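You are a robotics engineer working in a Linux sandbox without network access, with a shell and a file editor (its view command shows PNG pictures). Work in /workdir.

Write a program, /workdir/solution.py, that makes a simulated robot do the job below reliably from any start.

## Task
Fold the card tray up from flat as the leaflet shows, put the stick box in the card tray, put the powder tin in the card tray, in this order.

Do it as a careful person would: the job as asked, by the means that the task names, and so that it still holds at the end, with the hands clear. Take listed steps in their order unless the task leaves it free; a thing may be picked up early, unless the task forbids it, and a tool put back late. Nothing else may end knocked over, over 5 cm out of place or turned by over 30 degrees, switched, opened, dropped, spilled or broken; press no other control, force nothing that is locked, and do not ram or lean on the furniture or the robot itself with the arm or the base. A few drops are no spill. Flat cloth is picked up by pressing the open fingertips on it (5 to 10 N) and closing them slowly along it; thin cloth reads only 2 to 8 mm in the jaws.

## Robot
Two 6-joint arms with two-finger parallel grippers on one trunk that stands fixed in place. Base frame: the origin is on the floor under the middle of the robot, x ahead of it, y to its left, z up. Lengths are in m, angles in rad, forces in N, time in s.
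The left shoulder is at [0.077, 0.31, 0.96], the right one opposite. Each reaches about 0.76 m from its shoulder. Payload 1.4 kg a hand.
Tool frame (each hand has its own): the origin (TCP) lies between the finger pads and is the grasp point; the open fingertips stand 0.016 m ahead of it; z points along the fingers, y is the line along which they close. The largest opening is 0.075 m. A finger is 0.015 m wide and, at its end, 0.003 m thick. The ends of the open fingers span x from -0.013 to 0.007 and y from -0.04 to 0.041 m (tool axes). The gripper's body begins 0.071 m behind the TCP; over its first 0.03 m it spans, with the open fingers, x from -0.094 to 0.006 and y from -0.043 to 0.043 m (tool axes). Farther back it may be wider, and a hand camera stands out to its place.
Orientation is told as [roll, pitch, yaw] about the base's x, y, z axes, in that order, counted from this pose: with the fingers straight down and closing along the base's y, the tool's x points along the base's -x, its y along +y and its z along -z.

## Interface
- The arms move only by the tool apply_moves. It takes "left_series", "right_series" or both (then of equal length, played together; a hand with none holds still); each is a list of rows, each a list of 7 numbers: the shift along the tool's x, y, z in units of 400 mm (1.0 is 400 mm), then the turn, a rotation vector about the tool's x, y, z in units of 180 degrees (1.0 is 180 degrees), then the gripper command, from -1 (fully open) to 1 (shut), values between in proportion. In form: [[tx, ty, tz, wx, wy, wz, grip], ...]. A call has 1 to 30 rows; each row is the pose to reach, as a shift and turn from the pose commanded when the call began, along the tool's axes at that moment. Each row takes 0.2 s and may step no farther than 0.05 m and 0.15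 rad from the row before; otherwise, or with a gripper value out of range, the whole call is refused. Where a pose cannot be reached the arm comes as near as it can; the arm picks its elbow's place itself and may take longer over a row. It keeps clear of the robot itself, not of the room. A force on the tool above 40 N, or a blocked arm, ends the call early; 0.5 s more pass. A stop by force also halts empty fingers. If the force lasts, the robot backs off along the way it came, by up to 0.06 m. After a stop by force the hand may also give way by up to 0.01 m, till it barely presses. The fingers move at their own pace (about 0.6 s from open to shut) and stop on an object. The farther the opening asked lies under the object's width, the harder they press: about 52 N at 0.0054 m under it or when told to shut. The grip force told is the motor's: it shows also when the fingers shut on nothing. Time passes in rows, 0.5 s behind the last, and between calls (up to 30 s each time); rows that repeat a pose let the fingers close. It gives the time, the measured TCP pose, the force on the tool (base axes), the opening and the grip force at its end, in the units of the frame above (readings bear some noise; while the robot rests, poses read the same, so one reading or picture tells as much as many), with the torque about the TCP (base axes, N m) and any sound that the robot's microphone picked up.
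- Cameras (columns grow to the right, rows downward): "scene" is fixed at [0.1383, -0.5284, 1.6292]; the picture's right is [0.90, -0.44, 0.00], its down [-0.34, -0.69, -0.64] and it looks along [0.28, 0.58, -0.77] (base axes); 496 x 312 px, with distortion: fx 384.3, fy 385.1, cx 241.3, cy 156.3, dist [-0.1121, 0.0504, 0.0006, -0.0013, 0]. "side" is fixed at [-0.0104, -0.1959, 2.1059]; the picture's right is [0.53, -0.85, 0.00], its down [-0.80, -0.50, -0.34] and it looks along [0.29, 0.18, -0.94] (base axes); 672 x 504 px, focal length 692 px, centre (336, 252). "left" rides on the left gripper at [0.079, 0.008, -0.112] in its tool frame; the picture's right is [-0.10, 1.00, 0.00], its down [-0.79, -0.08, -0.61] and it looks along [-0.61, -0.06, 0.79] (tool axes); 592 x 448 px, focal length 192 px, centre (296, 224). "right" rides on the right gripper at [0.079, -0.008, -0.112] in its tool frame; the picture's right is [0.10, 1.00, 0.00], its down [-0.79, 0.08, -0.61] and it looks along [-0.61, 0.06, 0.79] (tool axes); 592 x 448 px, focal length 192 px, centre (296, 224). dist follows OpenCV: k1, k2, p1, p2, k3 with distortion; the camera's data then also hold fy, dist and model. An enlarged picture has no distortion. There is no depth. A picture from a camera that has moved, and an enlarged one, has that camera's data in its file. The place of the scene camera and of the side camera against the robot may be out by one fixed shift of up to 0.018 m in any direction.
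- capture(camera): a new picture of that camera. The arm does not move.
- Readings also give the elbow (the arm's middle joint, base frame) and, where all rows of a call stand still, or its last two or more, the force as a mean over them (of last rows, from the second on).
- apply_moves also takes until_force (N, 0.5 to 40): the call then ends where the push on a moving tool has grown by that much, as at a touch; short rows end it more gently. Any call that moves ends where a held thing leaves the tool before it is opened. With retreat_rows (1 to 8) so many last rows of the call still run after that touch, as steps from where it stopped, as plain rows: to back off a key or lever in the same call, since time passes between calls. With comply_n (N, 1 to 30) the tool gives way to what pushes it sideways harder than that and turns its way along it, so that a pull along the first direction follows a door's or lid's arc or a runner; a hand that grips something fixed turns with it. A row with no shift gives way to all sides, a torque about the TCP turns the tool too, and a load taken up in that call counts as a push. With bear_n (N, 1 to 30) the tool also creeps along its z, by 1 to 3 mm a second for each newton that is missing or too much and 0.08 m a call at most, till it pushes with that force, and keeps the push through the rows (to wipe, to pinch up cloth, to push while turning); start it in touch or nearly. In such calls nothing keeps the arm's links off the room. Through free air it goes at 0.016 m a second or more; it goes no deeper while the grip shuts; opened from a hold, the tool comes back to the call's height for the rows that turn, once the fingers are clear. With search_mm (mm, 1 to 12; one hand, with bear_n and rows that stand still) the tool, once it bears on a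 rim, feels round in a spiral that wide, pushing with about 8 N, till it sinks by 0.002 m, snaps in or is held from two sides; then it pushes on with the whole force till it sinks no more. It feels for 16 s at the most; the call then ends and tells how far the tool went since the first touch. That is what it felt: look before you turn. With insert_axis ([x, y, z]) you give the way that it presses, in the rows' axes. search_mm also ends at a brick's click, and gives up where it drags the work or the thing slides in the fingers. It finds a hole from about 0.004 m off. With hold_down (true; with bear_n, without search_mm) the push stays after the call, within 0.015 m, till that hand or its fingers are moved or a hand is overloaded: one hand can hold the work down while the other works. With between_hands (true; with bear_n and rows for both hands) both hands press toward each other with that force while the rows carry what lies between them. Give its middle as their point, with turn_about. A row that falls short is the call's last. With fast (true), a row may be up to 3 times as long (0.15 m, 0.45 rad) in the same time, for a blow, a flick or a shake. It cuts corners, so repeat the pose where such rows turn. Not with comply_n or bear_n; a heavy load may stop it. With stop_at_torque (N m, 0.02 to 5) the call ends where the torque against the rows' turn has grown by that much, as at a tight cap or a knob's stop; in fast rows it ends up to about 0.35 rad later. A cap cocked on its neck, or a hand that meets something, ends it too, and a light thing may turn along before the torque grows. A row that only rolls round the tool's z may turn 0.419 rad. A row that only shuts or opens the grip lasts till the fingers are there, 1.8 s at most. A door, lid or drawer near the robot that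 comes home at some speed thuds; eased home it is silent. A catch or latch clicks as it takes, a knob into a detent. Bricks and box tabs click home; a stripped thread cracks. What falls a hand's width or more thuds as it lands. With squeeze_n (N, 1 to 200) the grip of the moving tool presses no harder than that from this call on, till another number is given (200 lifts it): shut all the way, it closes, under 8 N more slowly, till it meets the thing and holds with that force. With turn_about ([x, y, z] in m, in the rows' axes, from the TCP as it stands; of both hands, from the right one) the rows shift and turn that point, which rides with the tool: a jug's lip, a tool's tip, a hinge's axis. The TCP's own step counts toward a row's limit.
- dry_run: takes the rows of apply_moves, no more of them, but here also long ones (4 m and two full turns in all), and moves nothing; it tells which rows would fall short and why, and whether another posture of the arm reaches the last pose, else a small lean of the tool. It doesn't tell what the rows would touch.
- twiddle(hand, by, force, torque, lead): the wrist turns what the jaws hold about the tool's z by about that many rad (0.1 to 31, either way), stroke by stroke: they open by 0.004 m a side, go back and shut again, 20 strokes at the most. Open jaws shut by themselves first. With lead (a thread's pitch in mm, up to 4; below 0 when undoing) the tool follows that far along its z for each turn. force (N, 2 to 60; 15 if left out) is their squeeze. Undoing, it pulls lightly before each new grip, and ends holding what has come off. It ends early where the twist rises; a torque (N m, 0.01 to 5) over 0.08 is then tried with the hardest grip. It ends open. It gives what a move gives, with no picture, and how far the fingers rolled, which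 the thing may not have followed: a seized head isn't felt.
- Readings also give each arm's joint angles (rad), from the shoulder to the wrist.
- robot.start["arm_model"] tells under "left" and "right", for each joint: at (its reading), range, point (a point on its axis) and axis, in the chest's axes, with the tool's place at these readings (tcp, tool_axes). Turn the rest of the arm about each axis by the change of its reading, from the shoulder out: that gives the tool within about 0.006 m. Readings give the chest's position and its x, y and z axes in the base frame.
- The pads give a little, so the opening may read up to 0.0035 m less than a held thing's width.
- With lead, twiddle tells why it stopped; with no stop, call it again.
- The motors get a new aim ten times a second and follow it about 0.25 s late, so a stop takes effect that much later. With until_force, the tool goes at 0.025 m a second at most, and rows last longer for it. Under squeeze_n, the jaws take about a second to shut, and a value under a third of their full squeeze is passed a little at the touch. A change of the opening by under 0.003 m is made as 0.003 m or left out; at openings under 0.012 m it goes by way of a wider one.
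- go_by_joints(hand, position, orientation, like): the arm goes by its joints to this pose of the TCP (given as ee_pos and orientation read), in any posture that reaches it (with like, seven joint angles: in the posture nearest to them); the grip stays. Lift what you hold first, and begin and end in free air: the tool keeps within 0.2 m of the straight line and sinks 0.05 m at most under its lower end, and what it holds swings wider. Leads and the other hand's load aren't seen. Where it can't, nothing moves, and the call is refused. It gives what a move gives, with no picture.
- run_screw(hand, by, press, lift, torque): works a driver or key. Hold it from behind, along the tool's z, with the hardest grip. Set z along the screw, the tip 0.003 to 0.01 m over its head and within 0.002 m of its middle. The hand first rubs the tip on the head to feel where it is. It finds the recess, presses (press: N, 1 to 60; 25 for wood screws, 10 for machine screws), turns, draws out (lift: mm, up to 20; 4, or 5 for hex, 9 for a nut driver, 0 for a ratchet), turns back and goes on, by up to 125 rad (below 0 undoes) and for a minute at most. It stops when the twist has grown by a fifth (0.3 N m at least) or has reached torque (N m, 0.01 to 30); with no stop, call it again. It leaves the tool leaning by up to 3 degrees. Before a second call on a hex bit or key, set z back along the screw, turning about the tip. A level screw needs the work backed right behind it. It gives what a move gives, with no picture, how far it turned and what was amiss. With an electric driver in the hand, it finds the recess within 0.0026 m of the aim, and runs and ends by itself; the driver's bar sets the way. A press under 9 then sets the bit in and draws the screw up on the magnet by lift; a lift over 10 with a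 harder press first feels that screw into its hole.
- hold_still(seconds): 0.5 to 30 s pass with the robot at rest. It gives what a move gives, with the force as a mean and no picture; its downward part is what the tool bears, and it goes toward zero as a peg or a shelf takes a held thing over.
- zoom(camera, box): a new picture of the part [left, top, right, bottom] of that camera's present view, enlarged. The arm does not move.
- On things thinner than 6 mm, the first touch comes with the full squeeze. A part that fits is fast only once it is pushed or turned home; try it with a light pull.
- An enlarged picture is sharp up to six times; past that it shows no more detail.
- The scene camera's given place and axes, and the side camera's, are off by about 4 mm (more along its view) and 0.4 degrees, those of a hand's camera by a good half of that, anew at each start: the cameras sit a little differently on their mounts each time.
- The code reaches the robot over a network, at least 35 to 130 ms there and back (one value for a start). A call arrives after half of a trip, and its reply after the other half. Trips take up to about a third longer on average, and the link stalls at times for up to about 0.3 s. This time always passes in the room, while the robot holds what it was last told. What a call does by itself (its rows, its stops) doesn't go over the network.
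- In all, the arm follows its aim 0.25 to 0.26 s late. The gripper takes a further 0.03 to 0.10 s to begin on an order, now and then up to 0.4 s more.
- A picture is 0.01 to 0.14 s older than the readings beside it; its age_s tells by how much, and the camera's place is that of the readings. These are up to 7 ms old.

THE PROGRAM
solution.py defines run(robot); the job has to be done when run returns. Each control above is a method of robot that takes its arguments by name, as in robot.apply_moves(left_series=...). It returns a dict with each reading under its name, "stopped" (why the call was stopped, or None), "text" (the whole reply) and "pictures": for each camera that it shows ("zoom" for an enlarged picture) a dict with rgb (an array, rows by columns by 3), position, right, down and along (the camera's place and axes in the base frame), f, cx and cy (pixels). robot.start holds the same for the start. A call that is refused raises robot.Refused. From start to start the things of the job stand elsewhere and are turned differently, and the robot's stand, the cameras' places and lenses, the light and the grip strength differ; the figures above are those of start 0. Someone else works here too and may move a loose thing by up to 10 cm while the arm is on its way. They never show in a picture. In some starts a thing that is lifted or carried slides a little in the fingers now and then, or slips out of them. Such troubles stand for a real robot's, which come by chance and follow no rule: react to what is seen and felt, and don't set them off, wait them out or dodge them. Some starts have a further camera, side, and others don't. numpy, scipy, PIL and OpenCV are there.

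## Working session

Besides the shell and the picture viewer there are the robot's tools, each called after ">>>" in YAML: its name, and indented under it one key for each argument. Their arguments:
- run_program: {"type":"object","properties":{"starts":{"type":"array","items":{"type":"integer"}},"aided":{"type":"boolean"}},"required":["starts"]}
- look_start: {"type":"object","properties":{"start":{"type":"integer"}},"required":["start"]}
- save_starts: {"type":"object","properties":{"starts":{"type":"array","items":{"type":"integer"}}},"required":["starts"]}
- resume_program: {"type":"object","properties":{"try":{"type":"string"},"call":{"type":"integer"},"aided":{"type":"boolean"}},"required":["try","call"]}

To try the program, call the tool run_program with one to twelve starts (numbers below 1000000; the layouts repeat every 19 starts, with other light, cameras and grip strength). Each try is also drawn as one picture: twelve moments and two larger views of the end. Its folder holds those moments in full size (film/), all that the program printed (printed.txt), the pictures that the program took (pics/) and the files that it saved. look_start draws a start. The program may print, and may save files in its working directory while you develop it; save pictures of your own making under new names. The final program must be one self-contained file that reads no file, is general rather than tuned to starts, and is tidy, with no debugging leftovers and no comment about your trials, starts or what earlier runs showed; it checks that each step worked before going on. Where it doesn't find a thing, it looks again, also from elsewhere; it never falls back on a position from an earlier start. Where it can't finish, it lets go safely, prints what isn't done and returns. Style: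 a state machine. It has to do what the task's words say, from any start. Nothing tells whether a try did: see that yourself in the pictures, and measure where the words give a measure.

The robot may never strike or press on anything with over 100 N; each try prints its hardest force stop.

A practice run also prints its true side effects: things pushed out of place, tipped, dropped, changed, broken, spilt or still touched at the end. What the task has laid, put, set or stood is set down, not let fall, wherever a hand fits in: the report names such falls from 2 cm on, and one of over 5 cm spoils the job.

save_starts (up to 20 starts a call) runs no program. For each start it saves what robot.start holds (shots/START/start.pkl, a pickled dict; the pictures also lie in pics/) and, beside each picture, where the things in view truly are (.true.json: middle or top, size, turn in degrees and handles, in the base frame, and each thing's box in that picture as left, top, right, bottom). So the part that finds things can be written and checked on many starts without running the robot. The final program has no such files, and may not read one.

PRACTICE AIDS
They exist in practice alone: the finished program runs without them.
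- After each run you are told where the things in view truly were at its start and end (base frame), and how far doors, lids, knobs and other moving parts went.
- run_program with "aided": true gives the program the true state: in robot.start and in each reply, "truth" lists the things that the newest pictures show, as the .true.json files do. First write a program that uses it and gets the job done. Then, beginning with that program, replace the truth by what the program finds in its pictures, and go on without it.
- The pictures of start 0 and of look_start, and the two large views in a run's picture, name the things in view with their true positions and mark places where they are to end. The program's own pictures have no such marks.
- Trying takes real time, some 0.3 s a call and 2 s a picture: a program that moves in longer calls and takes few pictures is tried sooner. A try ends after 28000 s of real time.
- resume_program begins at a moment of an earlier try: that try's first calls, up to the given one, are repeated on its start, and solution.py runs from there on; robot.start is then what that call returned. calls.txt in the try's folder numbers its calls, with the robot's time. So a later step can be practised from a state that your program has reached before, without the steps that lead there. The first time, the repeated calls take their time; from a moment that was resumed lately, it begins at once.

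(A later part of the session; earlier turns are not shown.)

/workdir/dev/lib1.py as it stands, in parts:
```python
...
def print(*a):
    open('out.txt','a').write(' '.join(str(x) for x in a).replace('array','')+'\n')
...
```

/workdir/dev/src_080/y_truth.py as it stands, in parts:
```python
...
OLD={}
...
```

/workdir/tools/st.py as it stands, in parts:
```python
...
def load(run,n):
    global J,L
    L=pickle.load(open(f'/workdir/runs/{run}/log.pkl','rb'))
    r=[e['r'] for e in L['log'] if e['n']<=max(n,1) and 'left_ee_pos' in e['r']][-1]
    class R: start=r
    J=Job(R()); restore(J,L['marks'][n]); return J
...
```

```bash
cd /workdir && cat src/a_geom.py src/y_truth.py
```

```text
"""Folds the card tray up from flat, then puts the stick box and the powder tin in it.

One hand pins the tray's floor while the other catches a flap by its edge and folds it well past
square, because the creases spring back. Strokes are written in the tray's frame, in mm: u to the
right along the long walls, v away from the robot, z up from the table.
"""
import contextlib
import itertools
import math
from collections import Counter, namedtuple

import cv2
import numpy as np
from scipy.linalg import block_diag
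from scipy.spatial.distance import cdist
from scipy.spatial.transform import Rotation

LEFT, RIGHT = HANDS = ('left', 'right')
END = {LEFT: -1, RIGHT: 1}
OTHER = {LEFT: RIGHT, RIGHT: LEFT}
U, V, Z = np.eye(3)
DOWN = np.diag([-1.0, 1.0, -1.0])
TIP = np.array([-5.0, 0.0, 16.0])
OPEN = 75.0
GENTLE, FIRM = 10, 200


class Trouble(Exception):
    """A step went wrong; the hands have to let go and look again."""


class Blocked(Trouble):
    """An arm could not go the way that was planned."""


class Slipped(Trouble):
    """The robot stopped because what a hand held seemed to leave it."""


def vec(*values):
    return np.array(values, float)


def turn(rotvec):
    return Rotation.from_rotvec(rotvec).as_matrix()


def rotvec(matrix):
    return Rotation.from_matrix(matrix).as_rotvec()


def yawed(degrees):
    return turn(Z * math.radians(degrees))


def apply(matrices, vectors):
    return (matrices @ vectors[..., None])[..., 0]


def unit(vectors):
    return vectors / (np.linalg.norm(vectors, axis=-1, keepdims=True) + 1e-12)


def heading(direction):
    return math.degrees(math.atan2(direction[1], direction[0]))


def swung(start, toward, degrees):
    """The direction that lies so many degrees from `start` on the way to `toward`."""
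    return start * math.cos(math.radians(degrees)) + toward * math.sin(math.radians(degrees))


def stance(web, lean=(0, 0, 0)):
    """Fingers down, their web heading `web` degrees, the wrist tipped along `lean` (degrees)."""
    return turn(np.cross(Z, np.radians(lean))) @ yawed(web) @ DOWN


# ---------------------------------------------------------------------------------- the arms

UPPER_ARM, FOREARM, FOREARM_BEND, WRIST = 0.264, 0.2522, 0.2402, 0.0706
WRIST_TO_TCP = vec(0.0445, 0, 0.1679)
SHOULDER = {LEFT: vec(0.06, 0.3, 0.96), RIGHT: vec(0.06, -0.3, 0.96)}
JOINT_LOW = vec(-2.5, -1.536, 0.45, -1.536, -1.536, -2.059)
JOINT_HIGH = vec(2.5, 2.059, 3.054, 1.536, 1.536, 2.059)
JOINT_STIFFNESS = vec(80, 80, 80, 10, 10, 10)
JOINT_STICKING = np.radians([0.3, 0.85, 0.5, 0.6, 0.55, 0.55])

# Balls that cover a hand: x, y, z and radius in tool mm, and which way each slides as it opens.
FINGER_BALLS = [(x, side * y, z, r, side) for x, y, z, r in (
    (-5, 2, 10, 6), (-10, 4, -8, 11), (-8, 8, -32, 12), (-28, 8, -32, 12),
    (-8, 15, -58, 14), (-50, 12, -56, 14), (-86, 18, -64, 13)) for side in (1, -1)]
HAND_BALLS = np.array(
    FINGER_BALLS
    + [(x, side * 71, -70, 11, -side) for x in (-19, -52, -85) for side in (1, -1)]
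    + [(x, side * 32, -90, 17, 0) for x in (-14, -47, -80) for side in (1, -1)]
    + [(-44.5, 0, -120, 31, 0), (-44.5, 0, -160, 31, 0), (84, 0, -128, 20, 0), (35, 0, -135, 12, 0)], float)
RADII = np.r_[HAND_BALLS[:, 3], 30, 28, 28, 40, 40, 40, 40, 44] / 1000


def joints(hand, pos, rot):
    """Joint angles for TCP poses; a pose out of reach gives angles out of range."""
    w = pos - rot @ WRIST_TO_TCP - SHOULDER[hand]
    base = np.arctan2(w[..., 1], w[..., 0])
    c, s = np.cos(base)[..., None], np.sin(base)[..., None]
    ahead, across = c * rot[..., 0, :] + s * rot[..., 1, :], c * rot[..., 1, :] - s * rot[..., 0, :]
    pitch = np.arctan2(ahead[..., 2], rot[..., 2, 2]) % (2 * math.pi)
    out = np.hypot(w[..., 0], w[..., 1]) - 0.02 - WRIST * np.sin(pitch)
    up = w[..., 2] - WRIST * np.cos(pitch)
    stretch = (out ** 2 + up ** 2 - UPPER_ARM ** 2 - FOREARM ** 2) / (2 * UPPER_ARM * FOREARM)
    bend = np.arccos(np.clip(stretch, -1, 1)) - 3 * np.maximum(stretch - 1, 0)
    lift = np.arctan2(out, up) - np.arctan2(FOREARM * np.sin(bend), UPPER_ARM + FOREARM * np.cos(bend))
    elbow = bend + FOREARM_BEND
    return np.stack([base, lift, elbow, pitch - lift - elbow, np.arcsin(np.clip(across[..., 2], -1, 1)),
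                     np.arctan2(-across[..., 0], across[..., 1])], -1)


def limbs(hand, q):
    """For joint angles: a point on each joint's axis, the axes, and the TCP's pose."""
    q = np.moveaxis(q, -1, 0)[..., None]
    ahead = np.cos(q[0]) * U + np.sin(q[0]) * V
    across = np.cos(q[0]) * V - np.sin(q[0]) * U

    def along(angle):
        return ahead * np.sin(angle) + Z * np.cos(angle)

    pitch = q[1] + q[2] + q[3]
    base = SHOULDER[hand] + 0 * ahead
    shoulder = base + 0.02 * ahead
    elbow = shoulder + UPPER_ARM * along(q[1])
    cuff = elbow + FOREARM * along(q[1] + q[2] - FOREARM_BEND)
    wrist = cuff + WRIST * along(pitch)
    x, z = along(pitch + math.pi / 2), along(pitch) * np.cos(q[4]) + across * np.sin(q[4])
    y = np.cross(z, x)
    rot = np.stack([x * np.cos(q[5]) - y * np.sin(q[5]), x * np.sin(q[5]) + y * np.cos(q[5]), z], -1)
    return (np.stack([base, shoulder, elbow, cuff, wrist, wrist], -2),
            np.stack([Z + 0 * z, across, across, across, -x, -z], -2), wrist + rot @ WRIST_TO_TCP, rot)


def strained(hand, q, wrench):
    """The angles to ask of the soft joints so that they stand at q while the tool gives that wrench."""
    points, axes, pos, _ = limbs(hand, q)
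    torque = apply(np.cross(axes, pos[..., None, :] - points), wrench[..., :3]) + apply(axes, wrench[..., 3:])
    return q + torque / JOINT_STIFFNESS


def fault_slopes(hand, pos, rot):
    """How a hand's fingertips shift (mm) and turn (degrees) against their reading with each fault of the arms.

    An arm has 18 faults: a passing shift and turn, a steady shift and turn, and an offset of each joint.
    """
    points, axes = limbs(hand, joints(hand, pos, rot))[:2]
    swing = np.cross(axes, np.radians(1000 * (pos - points) + rot @ TIP))
    return np.kron([hand == each for each in HANDS], np.hstack([np.eye(6), np.eye(6), np.hstack([swing, axes]).T]))


def joint_room(q):
    return np.minimum(q - JOINT_LOW, JOINT_HIGH - q).min(-1)


def within_range(q):
    return np.clip(q, JOINT_LOW, JOINT_HIGH)


def arm_balls(hand, q, opening):
    """Centres of the balls that cover the hand and the forearm."""
    points, axes, pos, rot = limbs(hand, q)
    local = HAND_BALLS[:, :3] + (np.asarray(opening)[..., None] * HAND_BALLS[:, 4] / 2)[..., None] * V
    elbow, cuff, wrist = (points[..., k:k + 1, :] for k in (2, 3, 4))
    motor = cuff + (wrist - cuff) * vec([1.1], [1.05], [0.7]) + axes[..., 4:5, :] * vec([0.044], [0.081], [0.081])
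    return np.concatenate([pos[..., None, :] + local @ np.swapaxes(rot, -1, -2) / 1000, motor,
                           elbow + (cuff - elbow) * np.linspace(0.2, 1.08, 5)[:, None]], -2)


def arm_covers(hand, q, opening, margin):
    """Clouds of points round the convex parts of an arm: each finger, the gripper, then the rest."""
    spokes = unit(np.array(list(itertools.product((-1, 0, 1), repeat=3))))
    clouds = arm_balls(hand, q, opening)[:, None] + (RADII + margin)[:, None, None] * spokes
    parts = np.s_[0:14:2, 1:14:2, 14:26, 26:28, 28:30, 30:33, 33:]
    return [clouds[part].reshape(-1, 3) for part in parts]


def arm_gap(balls, others):
    """Least distance between one arm's balls and any of the other arm's postures."""
    others = others.reshape(-1, 3)
    apart = cdist(balls.reshape(-1, 3), others) - np.resize(RADII, len(others))
    return (apart.min(-1).reshape(balls.shape[:-1]) - RADII).min(-1)


Goal = namedtuple('Goal', 'pos rot opening wrench', defaults=(np.zeros(6),))


class Arms:
    """Moves the hands, aiming past each goal by what the soft, sticky joints will lose."""

    def __init__(self, robot):
        self.robot, self.reading = robot, robot.start
        self.goal, self.sent, self.sticking = {}, {}, {}
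        self.squeeze, self.clicks = dict.fromkeys(HANDS, FIRM), 0
        for hand in HANDS:
            self.settle(hand, OPEN)

    def call(self, control, **arguments):
        try:
            reply = getattr(self.robot, control)(**arguments)
        except self.robot.Refused as refusal:
            raise Trouble(f'{control} was refused: {refusal}') from None
        if 'left_ee_pos' in reply:
            self.reading = reply
        self.clicks += str(reply.get('heard')).count('click')
        return reply

    def pose(self, hand):
        rot = Rotation.from_euler('xyz', self.reading[hand + '_orientation']).as_matrix()
        return vec(*self.reading[hand + '_ee_pos']), rot @ DOWN

    def opening(self, hand):
        return min(max(1000 * self.reading[hand + '_grip_width'], 0), OPEN)

    def settle(self, hand, opening):
        """Goes on from the measured pose; a joint that was forced past its end is eased back first."""
        q = joints(hand, *self.pose(hand))
        self.goal[hand] = self.sent[hand] = Goal(*limbs(hand, within_range(q))[2:], opening)
        self.sticking[hand] = np.zeros(6)
        if joint_room(q) < 0:
            self.anchor(hand)

    @staticmethod
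    def line(a, b, pace):
        """Rows from one goal straight to the next, `pace` mm apart at most."""
        spin = rotvec(a.rot.T @ b.rot)
        count = math.ceil(max(1, 1000 * np.linalg.norm(b.pos - a.pos) / pace,
                              np.linalg.norm(spin) / min(0.14, pace / 90) + np.linalg.norm((b.wrench - a.wrench)[:3]) / 3))
        return [Goal(a.pos + (b.pos - a.pos) * k, a.rot @ turn(spin * k), b.opening,
                     a.wrench + (b.wrench - a.wrench) * k) for k in np.arange(1, count + 1) / count]

    def aim(self, hand, goal):
        before, q = (joints(hand, g.pos, g.rot) for g in (self.goal[hand], goal))
        self.goal[hand] = goal
        self.sticking[hand] = np.clip(self.sticking[hand] + (q - before) / 0.004, -1, 1)
        q = strained(hand, q, goal.wrench) + self.sticking[hand] * JOINT_STICKING
        return Goal(*limbs(hand, within_range(q))[2:], goal.opening)

    def play(self, hand, rows):
        if any(math.dist(limbs(hand, within_range(joints(hand, *goal[:2])))[2], goal.pos) > 0.02 for goal in rows):
            raise Blocked(f'the {hand} arm does not reach that far')
        path = [self.sent[hand]]
        for goal in rows:
            path += self.line(path[-1], self.aim(hand, goal), 45)
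        for first in range(1, len(path), 30):
            start, aims = path[first - 1], path[first:first + 30]
            series = [np.r_[start.rot.T @ (g.pos - start.pos) / 0.4, rotvec(start.rot.T @ g.rot) / math.pi,
                            1 - 2 * g.opening / OPEN].tolist() for g in aims]
            reply = self.call('apply_moves', **{hand + '_series': series}, squeeze_n=self.squeeze[hand])
            self.sent[hand] = aims[-1]
            if reply['stopped'] or 'out of reach' in reply['text']:
                for each in HANDS:
                    self.settle(each, self.opening(each) * (self.sent[each].opening > 0))
                reason = reply['stopped'] or 'out of reach'
                raise (Slipped if 'left the tool' in reason else Blocked)(f'the {hand} arm stopped short: {reason}')

    def nudge(self, hand, shift=0 * Z, opening=None, pace=15):
        """Stops pushing and moves by `shift` mm, leaning the hand if it would not reach otherwise."""
        goal = self.goal[hand]
        leans = vec(*(lean * swung(U, V, way) for lean in range(0, 40, 3) for way in range(0, 360, 30)))
        pos, rots = goal.pos + shift / 1000, turn(np.radians(leans)) @ goal.rot
        rot = rots[np.minimum(joint_room(joints(hand, pos, rots)), 0).argmax()]
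        self.play(hand, self.line(goal, Goal(pos, rot, goal.opening if opening is None else opening), pace))

    def anchor(self, hand):
        """Rows are relative to a command that stops and releases can shift; this sets it again."""
        pos, rot = self.sent[hand][:2]
        self.call('go_by_joints', hand=hand, position=pos.tolist(), like=self.reading[hand + '_joint angles'],
                  orientation=Rotation.from_matrix(rot @ DOWN).as_euler('xyz').tolist())

    def held_up(self, hand):
        """How far, in mm, what the hand rests on keeps it above its goal."""
        return 1000 * (self.pose(hand)[0] - self.goal[hand].pos) * Z

    def holds(self, hand):
        return self.goal[hand].opening == 0 and self.opening(hand) > 0.8


# ---------------------------------------------------------------------------------- the tray

CARD = 3.0
FLOOR_U, FLOOR_V, EAR_U, INSIDE_U = 108.3, 66.4, 104.8, 99
WALL, OUTER, TOP, INNER = 58.7, 58.05, 6.7, 57.25
FLAP = OUTER + TOP + INNER
EAR_OUTLINE = ((0, 3.9), (0, 56.9), (38.8, 54.2), (63.4, 41.1), (63.4, 7.6), (59.7, 3.9))
FLAPS = {su: [(name, su) for name in ('outer', 'top', 'inner')] for su in (-1, 1)}
PARTS = [[('wall', sv)] for sv in (-1, 1)] + [[('ear', su, sv)] for su in (-1, 1) for sv in (-1, 1)] + list(FLAPS.values())
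HINGES = sum(PARTS, [])

Frame = namedtuple('Frame', 'pos rot')
Block = namedtuple('Block', 'pos rot half')
Panel = namedtuple('Panel', 'corners axes')


def panels(folds):
    """The blank's panels, in the tray's frame and in metres, for fold angles in degrees."""
    found = {}

    def add(name, origin, flat, up, angle, hinge, outline):
        axes = np.array([swung(flat, up, angle), hinge, swung(flat, up, angle + 90)]).T
        found[name] = Panel((origin + Z * CARD / 2 + np.array(outline) @ axes[:, :2].T) / 1000, axes)

    def strip(length, root, end):
        return (0, root), (length, end), (length, -end), (0, -root)

    add(('floor',), -U * FLOOR_U, U, Z, 0, V, strip(2 * FLOOR_U, FLOOR_V, FLOOR_V))
    for sv in (-1, 1):
        rise, inward = (swung(sv * V, Z, folds['wall', sv] + more) for more in (0, 90))
        add(('wall', sv), sv * V * FLOOR_V, sv * V, Z, folds['wall', sv], U, strip(WALL, 106.2, 106.2))
        for su in (-1, 1):
            root = vec(su * EAR_U, sv * FLOOR_V, 0)
            add(('ear', su, sv), root, su * U, inward, folds['ear', su, sv], rise, EAR_OUTLINE)
    for su in (-1, 1):
        origin, angle = su * U * FLOOR_U, 0
        for name, length, root, end in (('outer', OUTER, 68, 68), ('top', TOP, 64.3, 64), ('inner', INNER, 64, 61.3)):
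            angle += folds[name, su]
            add((name, su), origin, su * U, Z, angle, V, strip(length, root, end))
            origin = origin + swung(su * U, Z, angle) * length
    return found


# Points along the edges of the flat blank's panels.
BLANK = np.vstack([np.linspace(corners, np.roll(corners, 1, 0), 4, endpoint=False).reshape(-1, 3)
                   for corners, _ in panels(dict.fromkeys(HINGES, 0)).values()])


def panel_blocks(tray, folds):
    """Blocks, in the base frame, round the panels that stand off the table."""
    blocks = {}
    for name, (corners, axes) in panels(folds).items():
        if corners[:, 2].max() > 0.01:
            low, high = (corners @ axes).min(0), (corners @ axes).max(0)
            blocks[name] = Block(tray.pos + tray.rot @ axes @ (low + high) / 2, tray.rot @ axes, (high - low) / 2)
    return blocks


def block_gap(points, block):
    outside = np.abs((points - block.pos) @ block.rot) - block.half
    return np.linalg.norm(np.maximum(outside, 0), axis=-1) + np.minimum(outside.max(-1), 0)




# ---- dev only: logging against the truth, resume
import re, pickle, os, json, glob, copy, time, traceback
np.set_printoptions(precision=3, suppress=True, linewidth=160)
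OLD={}
exec(open('/workdir/dev/lib0.py').read()+open('/workdir/dev/vis0.py').read(),OLD)
STATE=None; STOP_AFTER=None; SLOW=(); MAX_TROUBLE=4
I=lambda v:np.round(v).astype(int)
def say(*a): open('out.txt','a').write(re.sub(r' +',' ',' '.join(str(x) for x in a).replace('array','').replace('np.float64','')).replace('[ ','[')+'\n')
def plain(x):
    if isinstance(x,tuple) and hasattr(x,'_fields'): return ('NT',type(x).__name__,[plain(v) for v in x])
    if isinstance(x,dict): return {k:plain(v) for k,v in x.items()}
    if isinstance(x,(list,tuple)): return type(x)(plain(v) for v in x)
    return copy.copy(x)
def rich(x):
    if isinstance(x,tuple) and len(x)==3 and isinstance(x[0],str) and x[0]=='NT': return globals()[x[1]](*[rich(v) for v in x[2]])
    if isinstance(x,dict): return {k:rich(v) for k,v in x.items()}
    if isinstance(x,(list,tuple)): return type(x)(rich(v) for v in x)
    return copy.copy(x)
def parts(j): return dict(job=j,arms=j.arms,world=j.world,eyes=j.eyes,hands=j.hands)
def snap(j): return plain({n:{k:v for k,v in vars(o).items() if k not in('robot','reading','arms','world','eyes','hands')} for n,o in parts(j).items()})
def restore(j,st):
    for n,o in parts(j).items(): vars(o).update(rich(st[n]))
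def true_folds(T):
    a={}; fl=-1 if T['card tray']['yaw']>0 else 1
    for n,t in T.items():
        if 'now' not in t or not n.startswith('card tray'): continue
        w=n.split()[2:]; su=fl*(1 if 'right' in w else -1); sv=fl*(1 if 'back' in w else -1)
        a[('ear',su,sv) if 'ear' in w else ('outer',su) if 'outer' in w else ('inner',su) if 'inner' in w else ('top',su) if 'top' in w else ('wall',sv)]=t['now']
    return a
def fold_text(a):
    d=lambda *k:'%d'%round(a[k]) if k in a else '?'
    return ('W %s %s'%(d('wall',-1),d('wall',1))+''.join(' %s e %s %s o %s %s %s'%('LR'[su>0],d('ear',su,-1),d('ear',su,1),d('outer',su),d('top',su),d('inner',su)) for su in (-1,1))).replace(' o 0 0 0','').replace(' L e 0 0 R',' R').replace(' R e 0 0','')
class Spy:
    def __init__(s,robot): s.r=robot; s.start=robot.start; s.Refused=robot.Refused; s.n=0; s.log=[]; s.T=OLD['truth'](robot.start); s.marks={}; s.looks=[]; s.state=''; s.bad=0
    def __getattr__(s,name):
        def f(**k):
            s.n+=1; r=getattr(s.r,name)(**k); s.T.update(OLD['truth'](r)); q={a:b for a,b in r.items() if a!='truth'}
            if r.get('pictures'): q['pictures']={c:{a:b for a,b in p.items() if a!='rgb'} for c,p in r['pictures'].items()}
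            s.log.append(dict(n=s.n,name=name,r=q,T=dict(s.T),state=s.state,goal=plain(J.arms.goal)))
            if r.get('heard'): say(' ',s.n,'HEARD',r['heard'])
            for key in r:
                if 'reach' in key or 'clear' in key: say(' ',s.n,key,str(r[key])[-90:])
            return r
        return f
class Enough(Exception): pass
def wrap(cls,name):
    def deco(f):
        old=getattr(cls,name); g=lambda s,*a,**k:f(old,s,*a,**k); g.__name__=name; setattr(cls,name,g)
    return deco
def belief_error(lim=7):
    T=SPY.T
    if not T or J.world.tray is None or FAKE: return ''
    c,R=OLD['tray_truth'](T); t=J.world.tray; d=I((t.pos-c)@R*1000); yaw=math.degrees(rotvec(R.T@t.rot)[2]); tf=true_folds(T); F=dict(J.world.folds)
    for a in (tf,F):
        for su in (-1,1):
            if ('top',su) in a: a['top',su]+=a.pop(('inner',su),0)
    tf={k:v for k,v in tf.items() if k in F}
    bad=[f"{k[0][0]}{''.join('-+'[x>0] for x in k[1:])}={F[k]:.0f}/{tf[k]:.0f}" for k in tf if abs(F[k]-tf[k])>(lim if k[0] in('wall','outer') else 2*lim)]
    off=d-vars(SPY).get('d0',d); SPY.d0=d-off*.85
    if abs(off).max()>8: bad.append(f'tray{I(off)}')
    for n in SIZES:
        if n in J.world.things and n in T and math.dist(J.world.things[n].pos[:2]-t.pos[:2]+c[:2],T[n]['centre'][:2])>.02 and lim<7 and SPY.state[:4] in('surv','pack','clea'): bad.append(f"{n}{I(1000*(J.world.things[n].pos-t.pos+c-T[n]['centre']))}")
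    return 'ERR '+' '.join(bad) if bad else ''
def status():
    T=SPY.T
    if not T or FAKE: t=J.world.tray; return fold_text(J.world.folds)+f' @{I(t.pos[:2]*1000)} {heading(t.rot[:,1]):.0f}' if t else ''
    c,R=OLD['tray_truth'](T); return fold_text(true_folds(T))+f" @{I(c[:2]*1000)} {heading(R[:,1]):.0f}"+(f" tilt {T['card tray']['tilt']}" if T['card tray']['tilt']>1 else '')
def instrument():
    for name in 'survey clear_away slide_blank crease_walls move_tray fold_wall fold_ear raise_end roll_end seat_end pack recover'.split():
        @wrap(Job,name)
        def _(old,s,*a):
            SPY.marks[SPY.n]=snap(s); SPY.state=old.__name__+''.join(' '+str(x) for x in a); n=SPY.n; SPY.plan=''
            try: old(s,*a)
            except Trouble as t:
                say(n,SPY.state,SPY.plan,'TROUBLE',SPY.n,t,'|',status()); SPY.bad+=1
                if SPY.bad>=MAX_TROUBLE: raise Enough()
                raise
            say(n,SPY.state,SPY.plan,'|',status(),belief_error(6))
            if STOP_AFTER and SPY.state.startswith(STOP_AFTER): raise Enough()
    @wrap(Hands,'begin')
    def _(old,s,p):
        st=lambda w:f"{I(w.at[:2])}{round(heading(-w.stance[:,0]))}{I(np.degrees(-w.stance[:2,2]))}"
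        SPY.plan=f"room {p.room:.0f} {p.hand[0]} {st(p.ways[1])}"+(f" pin {st(p.pin)}" if p.pin else ''); return old(s,p)
    @wrap(Eyes,'look')
    def _(old,s,h,**k):
        SPY.looks.append((SPY.n+1,h,snap(J)|k)); r=old(s,h,**k); e=belief_error(12); key=re.sub(r'[-\d ]','',e)
        if e and key!=vars(SPY).get('lasterr'): say('   ',SPY.n,h[0],e)
        SPY.lasterr=key; return r
    @wrap(Hands,'move')
    def _(old,s,h,ways,**o):
        if not(SLOW and SPY.state.startswith(SLOW) and len(ways)>3): return old(s,h,ways,**o)
        for w in ways:
            old(s,h,[w],**o); p,R=s.arms.pose(h); er=s.eyes.error(h); dp,E=er[:3]/1000,turn(np.radians(er[3:])); c,Rt=s.world.tray
            say('  ',SPY.n,h[0],I(w.at),I(Rt.T@((p+dp-c)*1000+R@TIP+E@R@(w.point-TIP))-w.at),'F',I(Rt.T@s.arms.reading[h+'_force']),'w%.0f'%s.arms.opening(h),status())
def main(j): j.run()
def run(robot):
    global SPY,J,FAKE
    FAKE=type(robot).__name__=='Fake'; SPY=Spy(robot); J=Job(SPY); t=time.time(); c=time.process_time()
    if STATE:
        L=pickle.load(open(glob.glob(f'/workdir/runs/{STATE[0]}/log.pkl')[0],'rb')); restore(J,L['marks'][STATE[1]]); SPY.n=STATE[1]; SPY.T=[e for e in L['log'] if e['n']==STATE[1]][0]['T']|SPY.T
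    if not hasattr(Job,'done_'): instrument(); Job.done_=1
    try: main(J)
    except Enough: pass
    except Exception: say(traceback.format_exc()[-900:])
    finally:
        SPY.marks[SPY.n]=snap(J); say('END',SPY.n,'sim %.0f real %.0f cpu %.0f'%(J.arms.reading['time_s'],time.time()-t,time.process_time()-c))
        if not FAKE: pickle.dump(dict(log=SPY.log,marks=SPY.marks,looks=SPY.looks),open('log.pkl','wb'))
```

```bash
cd /workdir && cat tools/meet.py; python3 tools/meet.py 080; cat tools/st.py; python3 tools/sum.py 080 | cut -c1-240
```

```text
"""where the robot refused for self collision: nearest balls by my model"""
import glob,pickle,sys,re,numpy as np
exec(''.join(open(f).read() for f in sorted(glob.glob('/workdir/src/[a-c]_*.py'))))
np.set_printoptions(precision=2,suppress=True,linewidth=170)
for f in sorted(sum((glob.glob(f'/workdir/runs/{a}*/log.pkl') for a in sys.argv[1:]),[])):
    L=pickle.load(open(f,'rb'))['log']
    for e in L:
        m=re.search(r'row (\d+): the arm would meet (.*?); short by ([\d.]+) m',e['r'].get('text',''))
        if not m: continue
        r=e['r']; B={}; B2={}
        for h in HANDS:
            rot=Rotation.from_euler('xyz',r[h+'_orientation']).as_matrix()@DOWN; q=joints(h,np.array(r[h+'_ee_pos']),rot); B[h]=arm_balls(h,q,1000*r[h+'_grip_width'])
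            g=e['goal'][h][2]; B2[h]=arm_balls(h,strained(h,joints(h,g[0],g[1]),g[3]),g[2])
        def near(a,b):
            D=cdist(a,b)-RADII-RADII[:,None]; i,j=np.unravel_index(D.argmin(),D.shape); return f'{1000*D.min():.0f}({i},{j})'
        tr={h:(np.minimum(*(block_gap(B2[h],b) for b in TRUNK))-RADII) for h in HANDS}
        print(f.split('/')[-2],e['n'],e['state'],m.groups(),'meas',near(B[LEFT],B[RIGHT]),'aim',near(B2[LEFT],B2[RIGHT]),'mix',near(B2[LEFT],B[RIGHT]),near(B[LEFT],B2[RIGHT]),'trunk',[f'{1000*t.min():.0f}({t.argmin()})' for t in tr.values()],[f'{1000*t[:33].min():.0f}({t[:33].argmin()})' for t in [np.minimum(*(block_gap(B[h],b) for b in TRUNK))-RADII for h in HANDS]])
080_start68 42 slide_blank ('18', "the robot's body", '0.015') meas 260(32,14) aim 256(31,14) mix 256(31,14) 260(32,14) trunk ['-9(33)', '-39(33)'] ['2(28)', '62(28)']
"""exec this, then load(run, mark) -> Job"""
import glob,pickle,sys
exec(''.join(open(f).read() for f in sorted(glob.glob('/workdir/src/[a-y]_*.py'))))
def load(run,n):
    global J,L
    L=pickle.load(open(f'/workdir/runs/{run}/log.pkl','rb'))
    r=[e['r'] for e in L['log'] if e['n']<=max(n,1) and 'left_ee_pos' in e['r']][-1]
    class R: start=r
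    J=Job(R()); restore(J,L['marks'][n]); return J
def truth_at(n): return [e for e in L['log'] if e['n']<=max(n,1)][-1]['T']
57: clearbox, crease44/31, wall-83/31, wall+83/88, END 424 sim 1049 real 1450 cpu 81 |  W 89 90 L o 90 88 91 R o 90 87 92 [-33  -3  12]t0 [62 -2 23]t0
59: clearbox, slide, slide, crease23/48, wall-84/48@92 w+=55/48, wall+84/86, raise+@196!! 217 the right arm stopped short: stopped in row 3 (right hand): the f, recover, END 486 sim 1245 real 1686 cpu 127 |  W 90 91 L o 90 88 92 R o 90 89 9
62: crease44/30, wall-84/30, wall+84/87, @264 w+=98/90, END 404 sim 999 real 1439 cpu 80 |  W 90 90 L o 90 88 92 R o 90 89 90 [-27  -2  13]t0 [65 -3 24]t0
63: crease22/49, wall-86/49, wall+86/84, raise+@202(again), END 435 sim 1102 real 1601 cpu 88 |  W 90 89 L o 90 88 91 R o 90 88 92 [-28  -3  13]t0 [58 -1 24]t0
65: cleartin, crease46/31, wall-84/31, wall+84/88, END 426 sim 1051 real 1488 cpu 86 |  W 90 90 L o 90 88 91 R o 90 88 91 [29  3 13]t0 [-73   5  24]t0
68: clearbox,  42 left hand out of reach, approached as far as the arm can row 18 (row 18: the arm would meet the , slide@35!! 42 the left arm stopped short: out of reach , slide@35!! 42 the left arm stopped short: out of reach , recover@42
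69: slide, slide, cleartin, crease46/30, wall-84/30, wall+@114!! 130 the right arm stopped short: stopped in row 3 (left hand): the fo, recover, wall+83/86, raise-@388(again), packbox@453!! 461 the left arm stopped short: stopped in row 8 (
71: crease43/30, wall-84/30, wall+@85!! 102 the right arm stopped short: stopped in row 3 (left hand): the he, recover, wall+84/82, move, packbox@462(again), END 500 sim 1256 real 1638 cpu 117 |  W 90 89 L o 90 89 91 R o 90 88 91 [-24  -4  
72: crease46/19, wall-85/19, wall+84/89, END 395 sim 985 real 1396 cpu 76 |  W 90 90 L o 90 88 91 R o 90 88 91 [31  4 13]t0 [-58   4  24]t0
74: @0 tray[1 9 -1], clearbox, crease23/47, wall-84/46, wall+84/82, raise-@304!! 324 the left arm stopped short: stopped in row 4 (left hand): the for, recover, packbox@423!! 438 the stick box does not stay in one place , recover, END 499 s
```

```bash
cd /workdir && for s in 59 69 71 74 63; do echo "== $s"; grep -v HEARD runs/080_start$s/out.txt | grep -B1 -A3 -E "TROUBLE" | cut -c1-330; done; echo; tail -8 runs/080_start71/out.txt | cut -c1-250; grep -A2 -B1 "^1.. raise_end\|^202" runs/080_start63/out.txt | cut -c1-250
```

```text
== 59
169 fold_ear 1 1 room 20 r [137 105]180[29 0] pin [-80 68]1[-12 4] | W 84 86 L e -1 -9 R e 89 90 @[375 -1] -7 
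196 raise_end 1 room 15 r [238 0]76[21 -29] pin [-40 68]-179[-12 4] TROUBLE 217 the right arm stopped short: stopped in row 3 (right hand): the force on the tool passed its limit at 46 N (the readings are from after the stop); the commanded pose is now the measured one | W 84 83 L e -1 -9 o 2 0 0 R e 89 90 @[379 -2] -7 tilt 4
217 recover | W 84 83 L e -1 -9 R e 89 90 @[379 -2] -7 
238 raise_end 1 room 6 r [238 0]90[24 0] pin [-90 68]2[-24 4] | W 83 85 L e -1 -6 o 1 0 0 R e 89 90 o 52 20 1 @[377 2] -7 
260 roll_end 1 room 11 r [190 0]90[15 0] pin [-90 -66]0[0 0] | W 89 88 L e -1 -7 o 1 0 0 R e 90 90 o 90 80 99 @[378 3] -7 
== 69
91 fold_wall -1 room 18 r [80 -123]180[15 0] pin [-50 0]117[-23 13] | W 84 30 L e -1 0 R e -1 0 @[375 21] 8 
114 fold_wall 1 room 17 r [80 131]180[15 0] pin [-50 -20]120[-12 -7] TROUBLE 130 the right arm stopped short: stopped in row 3 (left hand): the force on the tool passed its limit at 40 N (the readings are from after the stop); the commanded pose is now the measured one | W 84 52 L e -1 0 R e -1 0 @[374 21] 8
130 recover | W 83 47 L e -1 0 R e -1 0 @[371 26] 4 
151 fold_wall 1 room 17 l [-80 123]0[0 0] pin [50 -20]84[32 -18] | W 83 86 L e -1 -11 R e -1 -11 @[367 29] 7 
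175 fold_ear 1 -1 room 18 r [151 -88]-173[28 -22] pin [-80 -68]-1[-12 -4] | W 86 86 L e -1 -11 R e 90 -11 @[366 29] 8 
--
434 seat_end -1 room 20 l [-104 0]0[0 0] | W 90 90 L e 90 90 o 90 89 91 R e 90 90 o 90 89 90 @[364 -10] 10 
453 pack stick box TROUBLE 461 the left arm stopped short: stopped in row 8 (left hand): the held thing left the tool; the commanded pose is now the measured one | W 90 90 L e 90 90 o 90 89 91 R e 90 90 o 90 89 90 @[364 -10] 10
461 recover | W 90 90 L e 90 90 o 90 89 91 R e 90 90 o 90 89 90 @[364 -10] 10 
479 pack stick box | W 90 90 L e 90 90 o 90 89 91 R e 90 90 o 90 89 90 @[364 -10] 10 
496 pack powder tin | W 90 90 L e 90 90 o 90 89 91 R e 90 90 o 90 89 90 @[364 -10] 10 
== 71
59 fold_wall -1 room 18 r [80 -124]180[15 0] pin [-50 0]117[-23 13] | W 84 30 L e -1 0 R e -1 0 @[398 3] 1 
85 fold_wall 1 room 15 l [-80 131]0[0 0] pin [50 -20]84[32 -18] TROUBLE 102 the right arm stopped short: stopped in row 3 (left hand): the held thing left the tool; the commanded pose is now the measured one | W 84 56 L e -1 0 R e -1 0 @[393 7] 1
102 recover | W 84 47 L e -1 0 R e -1 0 @[385 3] 4 
123 fold_wall 1 room 17 l [-80 123]0[-15 0] pin [50 0]57[13 -23] | W 84 82 L e -1 -1 R e -1 -1 @[375 5] 9 
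147 move_tray room 20 l [0 -123]0[0 0] | W 84 82 L e -1 -1 R e -1 -1 @[387 6] -0 
== 74
279 fold_ear -1 1 room 18 l [-145 89]34[-29 8] pin [80 66]180[12 0] | W 91 90 L e 89 92 R e 90 90 o 90 86 93 @[372 10] 6 
304 raise_end -1 room 8 l [-238 0]104[-21 -29] pin [40 66]0[12 0] TROUBLE 324 the left arm stopped short: stopped in row 4 (left hand): the force on the tool passed its limit at 44 N (the readings are from after the stop); the commanded pose is now the measured one | W 90 90 L e 89 92 o -2 0 0 R e 90 90 o 90 86 93 @[372 6] 7 til
324 recover | W 90 90 L e 89 92 R e 90 90 o 90 86 93 @[372 7] 7 
344 raise_end -1 room -0 l [-238 0]90[-24 0] pin [40 -66]0[12 0] | W 90 90 L e 90 92 o 51 24 2 R e 90 90 o 90 86 93 @[369 7] 7 
366 roll_end -1 room 9 l [-186 0]90[-15 0] pin [90 -66]180[0 0] | W 90 90 L e 90 90 o 90 80 99 R e 90 90 o 90 86 93 @[367 8] 8 
404 seat_end -1 room 20 l [-104 0]0[0 0] | W 90 90 L e 90 90 o 90 87 92 R e 90 90 o 90 86 93 @[367 8] 8 
423 pack stick box TROUBLE 438 the stick box does not stay in one place | W 90 90 L e 90 90 o 90 87 92 R e 90 90 o 90 86 93 @[367 8] 8
438 recover | W 90 90 L e 90 90 o 90 87 92 R e 90 90 o 90 86 93 @[367 8] 8 
454 pack stick box | W 90 90 L e 90 90 o 90 87 92 R e 90 90 o 90 86 93 @[371 6] 8 
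477 pack powder tin | W 90 90 L e 90 90 o 90 87 92 R e 90 90 o 90 86 93 @[371 6] 8 
== 63

362 raise_end -1 room 2 l [-238 0]90[-24 0] pin [90 -66]180[24 0] | W 91 90 L e 88 89 o 51 8 1 R e 90 90 o 90 88 91 @[385 -27] -0 
 408 HEARD click, click
393 roll_end -1 room 1 l [-203 0]90[-15 0] pin [90 -66]180[24 0] | W 90 89 L e 90 90 o 90 81 98 R e 90 90 o 90 88 91 @[384 -35] 1 
422 seat_end -1 room 20 l [-104 0]0[0 0] | W 90 89 L e 90 90 o 90 89 91 R e 90 90 o 90 88 91 @[385 -37] 1 
441 pack stick box | W 90 89 L e 90 90 o 90 89 91 R e 90 90 o 90 88 91 @[387 -39] 1 
462 pack stick box | W 90 89 L e 90 90 o 90 89 91 R e 90 90 o 90 88 91 @[387 -39] 0 
479 pack powder tin | W 90 89 L e 90 90 o 90 89 91 R e 90 90 o 90 88 91 @[387 -39] 0 
END 500 sim 1256 real 1638 cpu 117
143 fold_ear 1 1 room 20 r [146 91]146[29 8] pin [-80 68]1[-12 4] | W 86 85 L e -11 -1 R e 89 89 @[407 7] -4 
169 raise_end 1 room 11 r [238 0]76[21 -29] pin [-40 68]-179[-12 4] | W 86 85 L e -11 -1 o 1 0 0 R e 89 89 o 1 0 0 @[414 5] -4 
202 raise_end 1 room 13 r [238 0]76[21 -29] pin [-40 68]-179[-12 4] | W 86 84 L e -11 -1 o 1 0 0 R e 89 89 o 51 33 2 @[416 4] -3 
 233 HEARD click, click
219 roll_end 1 room 2 r [176 0]90[15 0] pin [-40 66]180[-12 0] | W 88 88 L e -11 -1 o 1 0 0 R e 90 90 o 90 80 99 @[415 4] -3 
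```

```bash
cd /workdir && cat tools/tr.py; python3 tools/tr.py 080_start59 right 208 218; python3 tools/tr.py 080_start59 left 213 218;  python3 tools/tr.py 080_start74 left 319 325; python3 tools/tr.py 080_start63 right 185 194
```

```text
"""tr.py RUN HAND FROM TO"""
import sys,pickle,glob,numpy as np
S={}; exec(''.join(open(f).read() for f in sorted(glob.glob('/workdir/src/[a-y]_*.py'))),S); globals().update({k:v for k,v in S.items() if k[0]!='_'})
L=pickle.load(open(f'/workdir/runs/{sys.argv[1]}/log.pkl','rb')); h=sys.argv[2]; looks={n:(hh,s) for n,hh,s in L['looks']}
for e in L['log']:
    if int(sys.argv[3])<=e['n']<=int(sys.argv[4]) and e['name']!='go_by_joints':
        r=e['r']; c,R=OLD['tray_truth'](e['T']); g=rich(e['goal'])[h]
        if e['name']=='capture':
            if e['n'] in looks: t=rich(looks[e['n']][1]['world']['tray']); print(e['n'],'look',looks[e['n']][0],'belief',I(t.pos*1000),round(heading(t.rot[:,1])))
            continue
        print(e['n'],e['name'][:4],'goal',I(g.pos*1000),'at',I(vec(*r[h+'_ee_pos'])*1000),I(np.degrees(r[h+'_orientation'])),'F',I(r[h+'_force']),'w',round(r[h+'_grip_width']*1000),'|',fold_text(true_folds(e['T']))[:int(sys.argv[5]) if len(sys.argv)>5 else 8],I(c*1000),round(heading(R[:,1])),'t',e['T']['card tray']['tilt'])
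208 appl goal [ 280 -340  940] at [ 279 -341  940] [  0   0 -30] F [3 0 0] w 0 | W 84 85  [377  -2 738] -8 t 0
209 hold goal [ 280 -340  940] at [ 279 -341  940] [  0   0 -30] F [4 0 0] w 0 | W 84 85  [377  -2 738] -8 t 0
210 appl goal [ 280 -340  940] at [ 279 -341  940] [  0   0 -30] F [3 0 0] w 0 | W 84 85  [377  -2 738] -8 t 0
211 appl goal [ 340 -203  852] at [ 340 -202  855] [ 30 -27 -24] F [ 4 -1  0] w 75 | W 84 85  [377  -2 738] -8 t 0
213 look right belief [374   1 736] -7
214 appl goal [ 340 -203  777] at [ 336 -201  775] [ 30 -26 -23] F [-2  0  4] w 75 | W 84 85  [377  -2 738] -8 t 0
215 look right belief [374   0 736] -8
216 appl goal [ 340 -203  777] at [ 336 -201  774] [ 30 -26 -23] F [0 0 2] w 75 | W 84 83  [379  -3 750] -7 t 4
217 appl goal [ 342 -180  770] at [ 337 -198  772] [ 26 -28 -25] F [-1  0  2] w 75 | W 84 83  [379  -2 750] -7 t 4
218 appl goal [ 337 -198  772] at [ 337 -198  772] [ 27 -28 -25] F [-1  0  2] w 75 | W 84 83  [379  -2 750] -7 t 4
213 look right belief [374   1 736] -7
214 appl goal [453  25 787] at [449  26 783] [ 3 12 82] F [-1  2 17] w 2 | W 84 85  [377  -2 738] -8 t 0
215 look right belief [374   0 736] -8
216 appl goal [453  27 804] at [453  28 799] [ 3 16 83] F [ 5 -2 -2] w 2 | W 84 83  [379  -3 750] -7 t 4
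217 appl goal [453  27 804] at [453  28 798] [ 3 16 83] F [-1  1  0] w 2 | W 84 83  [379  -2 750] -7 t 4
218 appl goal [453  28 798] at [453  28 798] [ 3 16 83] F [ 0 -1  0] w 2 | W 84 83  [379  -2 750] -7 t 4
320 look left belief [369   9 737] 6
321 appl goal [338 210 787] at [336 208 785] [-30 -33  20] F [0 0 4] w 75 | W 90 90  [372   9 738] 7 t 0
322 look left belief [367   9 737] 7
323 appl goal [338 210 787] at [336 208 785] [-30 -33  20] F [-1  2  6] w 75 | W 90 90  [372   7 755] 7 t 4
324 appl goal [339 184 782] at [338 204 783] [-26 -34  21] F [-1  0  7] w 74 | W 90 90  [372   6 754] 7 t 3
325 appl goal [338 204 783] at [338 204 784] [-26 -34  21] F [-2  0  8] w 74 | W 90 90  [372   6 754] 7 t 3
185 hold goal [ 280 -340  940] at [ 278 -340  940] [  0   0 -30] F [3 0 0] w 0 | W 86 85  [409   7 737] -5 t 0
186 appl goal [ 280 -340  940] at [ 278 -340  940] [  0   0 -30] F [4 0 0] w 0 | W 86 85  [409   7 737] -5 t 0
187 appl goal [ 386 -194  846] at [ 385 -194  844] [ 28 -25 -19] F [ 1 -2  0] w 74 | W 86 85  [409   7 737] -5 t 0
189 look right belief [411  16 736] -4
190 appl goal [ 384 -197  769] at [ 381 -199  767] [ 28 -26 -18] F [0 1 3] w 74 | W 86 85  [409   7 737] -5 t 0
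191 look right belief [409  12 735] -4
192 appl goal [ 384 -197  769] at [ 381 -199  767] [ 28 -26 -18] F [0 0 3] w 74 | W 86 82  [411   5 749] -4 t 4
193 appl goal [ 386 -176  764] at [ 383 -193  764] [ 24 -26 -20] F [-10 -10  16] w 74 | W 86 82  [411   5 749] -5 t 4
194 appl goal [ 386 -176  764] at [ 383 -193  764] [ 24 -26 -20] F [-8 -9 14] w 74 | W 86 85  [414   4 737] -4 t 0
```

```bash
cd /workdir && grep -h "raise_end" runs/07[5-9]*/out.txt runs/080*/out.txt | sed -E 's/\| W.*(L e|R e).*@/@/' | awk '{print $2,$3,$4,$5,$6,$7,$8,$9,$10,$11,$12,$13,$14}' | sed -E 's/room -?[0-9]+//; s/@.*//' | sort | uniq -c | sort -rn | head -40
```

```text
      6 raise_end 1  r [238 0]90[24 0] pin [-90 68]2[-24 4] 
      6 raise_end 1  r [238 0]76[21 -29] pin [-40 68]-179[-12 4] 
      5 raise_end -1  l [-238 0]90[-24 0] pin [90 -66]180[24 0] 
      4 raise_end -1  l [-238 0]90[-24 0] pin [90 66]180[24 0] 
      3 raise_end 1  r [238 0]90[24 0] pin [-80 68]2[-24 4] 
      3 raise_end -1  l [-238 0]90[-24 0] pin [80 66]180[24 0] 
      3 raise_end -1  l [-238 0]90[-24 0] pin [40 -66]0[12 0] 
      2 raise_end 1  r [238 0]90[24 0] pin [-80 -68]-2[-24 -4] 
      2 raise_end -1  l [-238 0]90[-24 0] pin [80 -66]180[24 0] 
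      1 raise_end 1  r [238 0]90[24 0] pin [-90 -68]-2[-24 -4] 
      1 raise_end 1  r [238 0]76[21 -29] pin [-40 68]-179[-12 4] TROUBLE
      1 raise_end -1  l [-238 0]104[-21 -29] pin [40 66]0[12 0] TROUBLE
```

```bash
cd /workdir && cat > /tmp/a.py <<'E'
import glob,pickle,sys,numpy as np
S={}; exec(''.join(open(f).read() for f in sorted(glob.glob('/workdir/src/[a-y]_*.py'))),S); globals().update({k:v for k,v in S.items() if k[0]!='_'})
out=[]
for f in sorted(glob.glob('/workdir/runs/080*/log.pkl')+glob.glob('/workdir/runs/07[6-9]*/log.pkl')):
    L=pickle.load(open(f,'rb'))['log']
    for k,g in itertools.groupby(L,key=lambda e:e['state']):
        if k.startswith('raise'):
            g=list(g); z=[OLD['tray_truth'](e['T'])[0][2] for e in g]; 
            out.append((round(1000*(max(z)-min(z))),max(e['T']['card tray']['tilt'] for e in g)))
print(out)
E
python3 /tmp/a.py; python3 tools/tr.py 080_start69 left 122 131;python3 tools/tr.py 080_start69 right 126 131; python3 tools/tr.py 080_start71 left 98 103;  python3 tools/tr.py 080_start71 right 94 103
```

```text
[(13, 4), (18, 3), (9, 4), (6, 2), (13, 4), (13, 3), (12, 4), (19, 3), (9, 4), (17, 3), (13, 4), (17, 3), (12, 5), (17, 3), (13, 4), (11, 3), (12, 4), (13, 4), (13, 2), (12, 4), (18, 3), (13, 5), (12, 2), (16, 6), (14, 3), (15, 5), (13, 3), (12, 4), (13, 2), (15, 5), (15, 3), (14, 5), (16, 4), (20, 4)]
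122 appl goal [342  60 762] at [339  60 764] [-16   2  40] F [0 1 6] w 0 | W 84 30  [375  21 741] 8 t 0
123 appl goal [341  64 763] at [339  64 762] [-16   2  40] F [ 1 -5 17] w 0 | W 84 30  [375  21 741] 8 t 0
124 appl goal [341  64 763] at [339  64 762] [-16   2  40] F [ 0 -6 14] w 0 | W 84 30  [375  21 741] 8 t 0
125 appl goal [341  64 763] at [339  64 762] [-16   2  40] F [ 0 -6 15] w 0 | W 84 30  [375  21 741] 8 t 0
127 look right belief [369  20 739] 8
128 appl goal [341  64 763] at [339  64 762] [-16   2  40] F [ 1 -4 14] w 0 | W 84 30  [375  21 741] 8 t 0
129 look right belief [367  23 739] 8
130 appl goal [341  64 763] at [344  56 768] [-19   3  40] F [-1 -1  1] w 0 | W 84 52  [374  21 741] 8 t 0
131 appl goal [344  56 768] at [344  57 767] [-18   2  40] F [1 0 0] w 0 | W 83 86  [385  24 741] 6 t 0
127 look right belief [369  20 739] 8
128 appl goal [478 -44 758] at [477 -44 762] [ -1 -16  98] F [ 0 -2  5] w 75 | W 84 30  [375  21 741] 8 t 0
129 look right belief [367  23 739] 8
130 appl goal [450 -47 787] at [474 -45 779] [ -1 -16  97] F [-1  0  1] w 24 | W 84 52  [374  21 741] 8 t 0
131 appl goal [474 -45 779] at [463 -46 787] [  2 -16  96] F [ 0 -2  4] w 2 | W 83 86  [385  24 741] 6 t 0
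98 look left belief [390   5 741] 0
99 appl goal [491  81 764] at [492  81 765] [  2   0 -91] F [1 1 3] w 75 | W 84 30  [399   4 744] 1 t 0
100 look left belief [392   1 741] 0
101 appl goal [464  80 792] at [483  82 790] [  1   0 -90] F [1 0 0] w 18 | W 84 53  [392   7 745] 1 t 1
102 appl goal [483  82 790] at [483  83 790] [  1   0 -90] F [-1  0  0] w 16 | W 84 56  [393   7 744] 1 t 0
103 appl goal [483  83 790] at [472  84 799] [ -1   1 -90] F [ 3 -2  4] w 3 | W 84 84  [401   7 744] 1 t 0
94 appl goal [372 -36 776] at [368 -33 776] [ 39 -19  -7] F [-1  4 21] w 39 | W 84 30  [399   4 744] 1 t 0
95 appl goal [372 -36 776] at [368 -33 776] [ 40 -19  -7] F [-2  4 22] w 39 | W 84 30  [399   4 744] 1 t 0
96 appl goal [372 -36 776] at [368 -33 776] [ 40 -19  -7] F [-3  3 21] w 39 | W 84 30  [399   4 744] 1 t 0
98 look left belief [390   5 741] 0
99 appl goal [372 -36 776] at [368 -33 776] [ 40 -19  -7] F [-2  4 21] w 39 | W 84 30  [399   4 744] 1 t 0
100 look left belief [392   1 741] 0
101 appl goal [372 -36 776] at [373 -25 788] [ 43 -20  -8] F [0 0 1] w 40 | W 84 53  [392   7 745] 1 t 1
102 appl goal [373 -39 776] at [375 -25 787] [ 43 -20  -7] F [ 0 -1  0] w 40 | W 84 56  [393   7 744] 1 t 0
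103 appl goal [375 -25 787] at [374 -26 787] [ 43 -20  -7] F [-1 -1  1] w 40 | W 84 84  [401   7 744] 1 t 0
```

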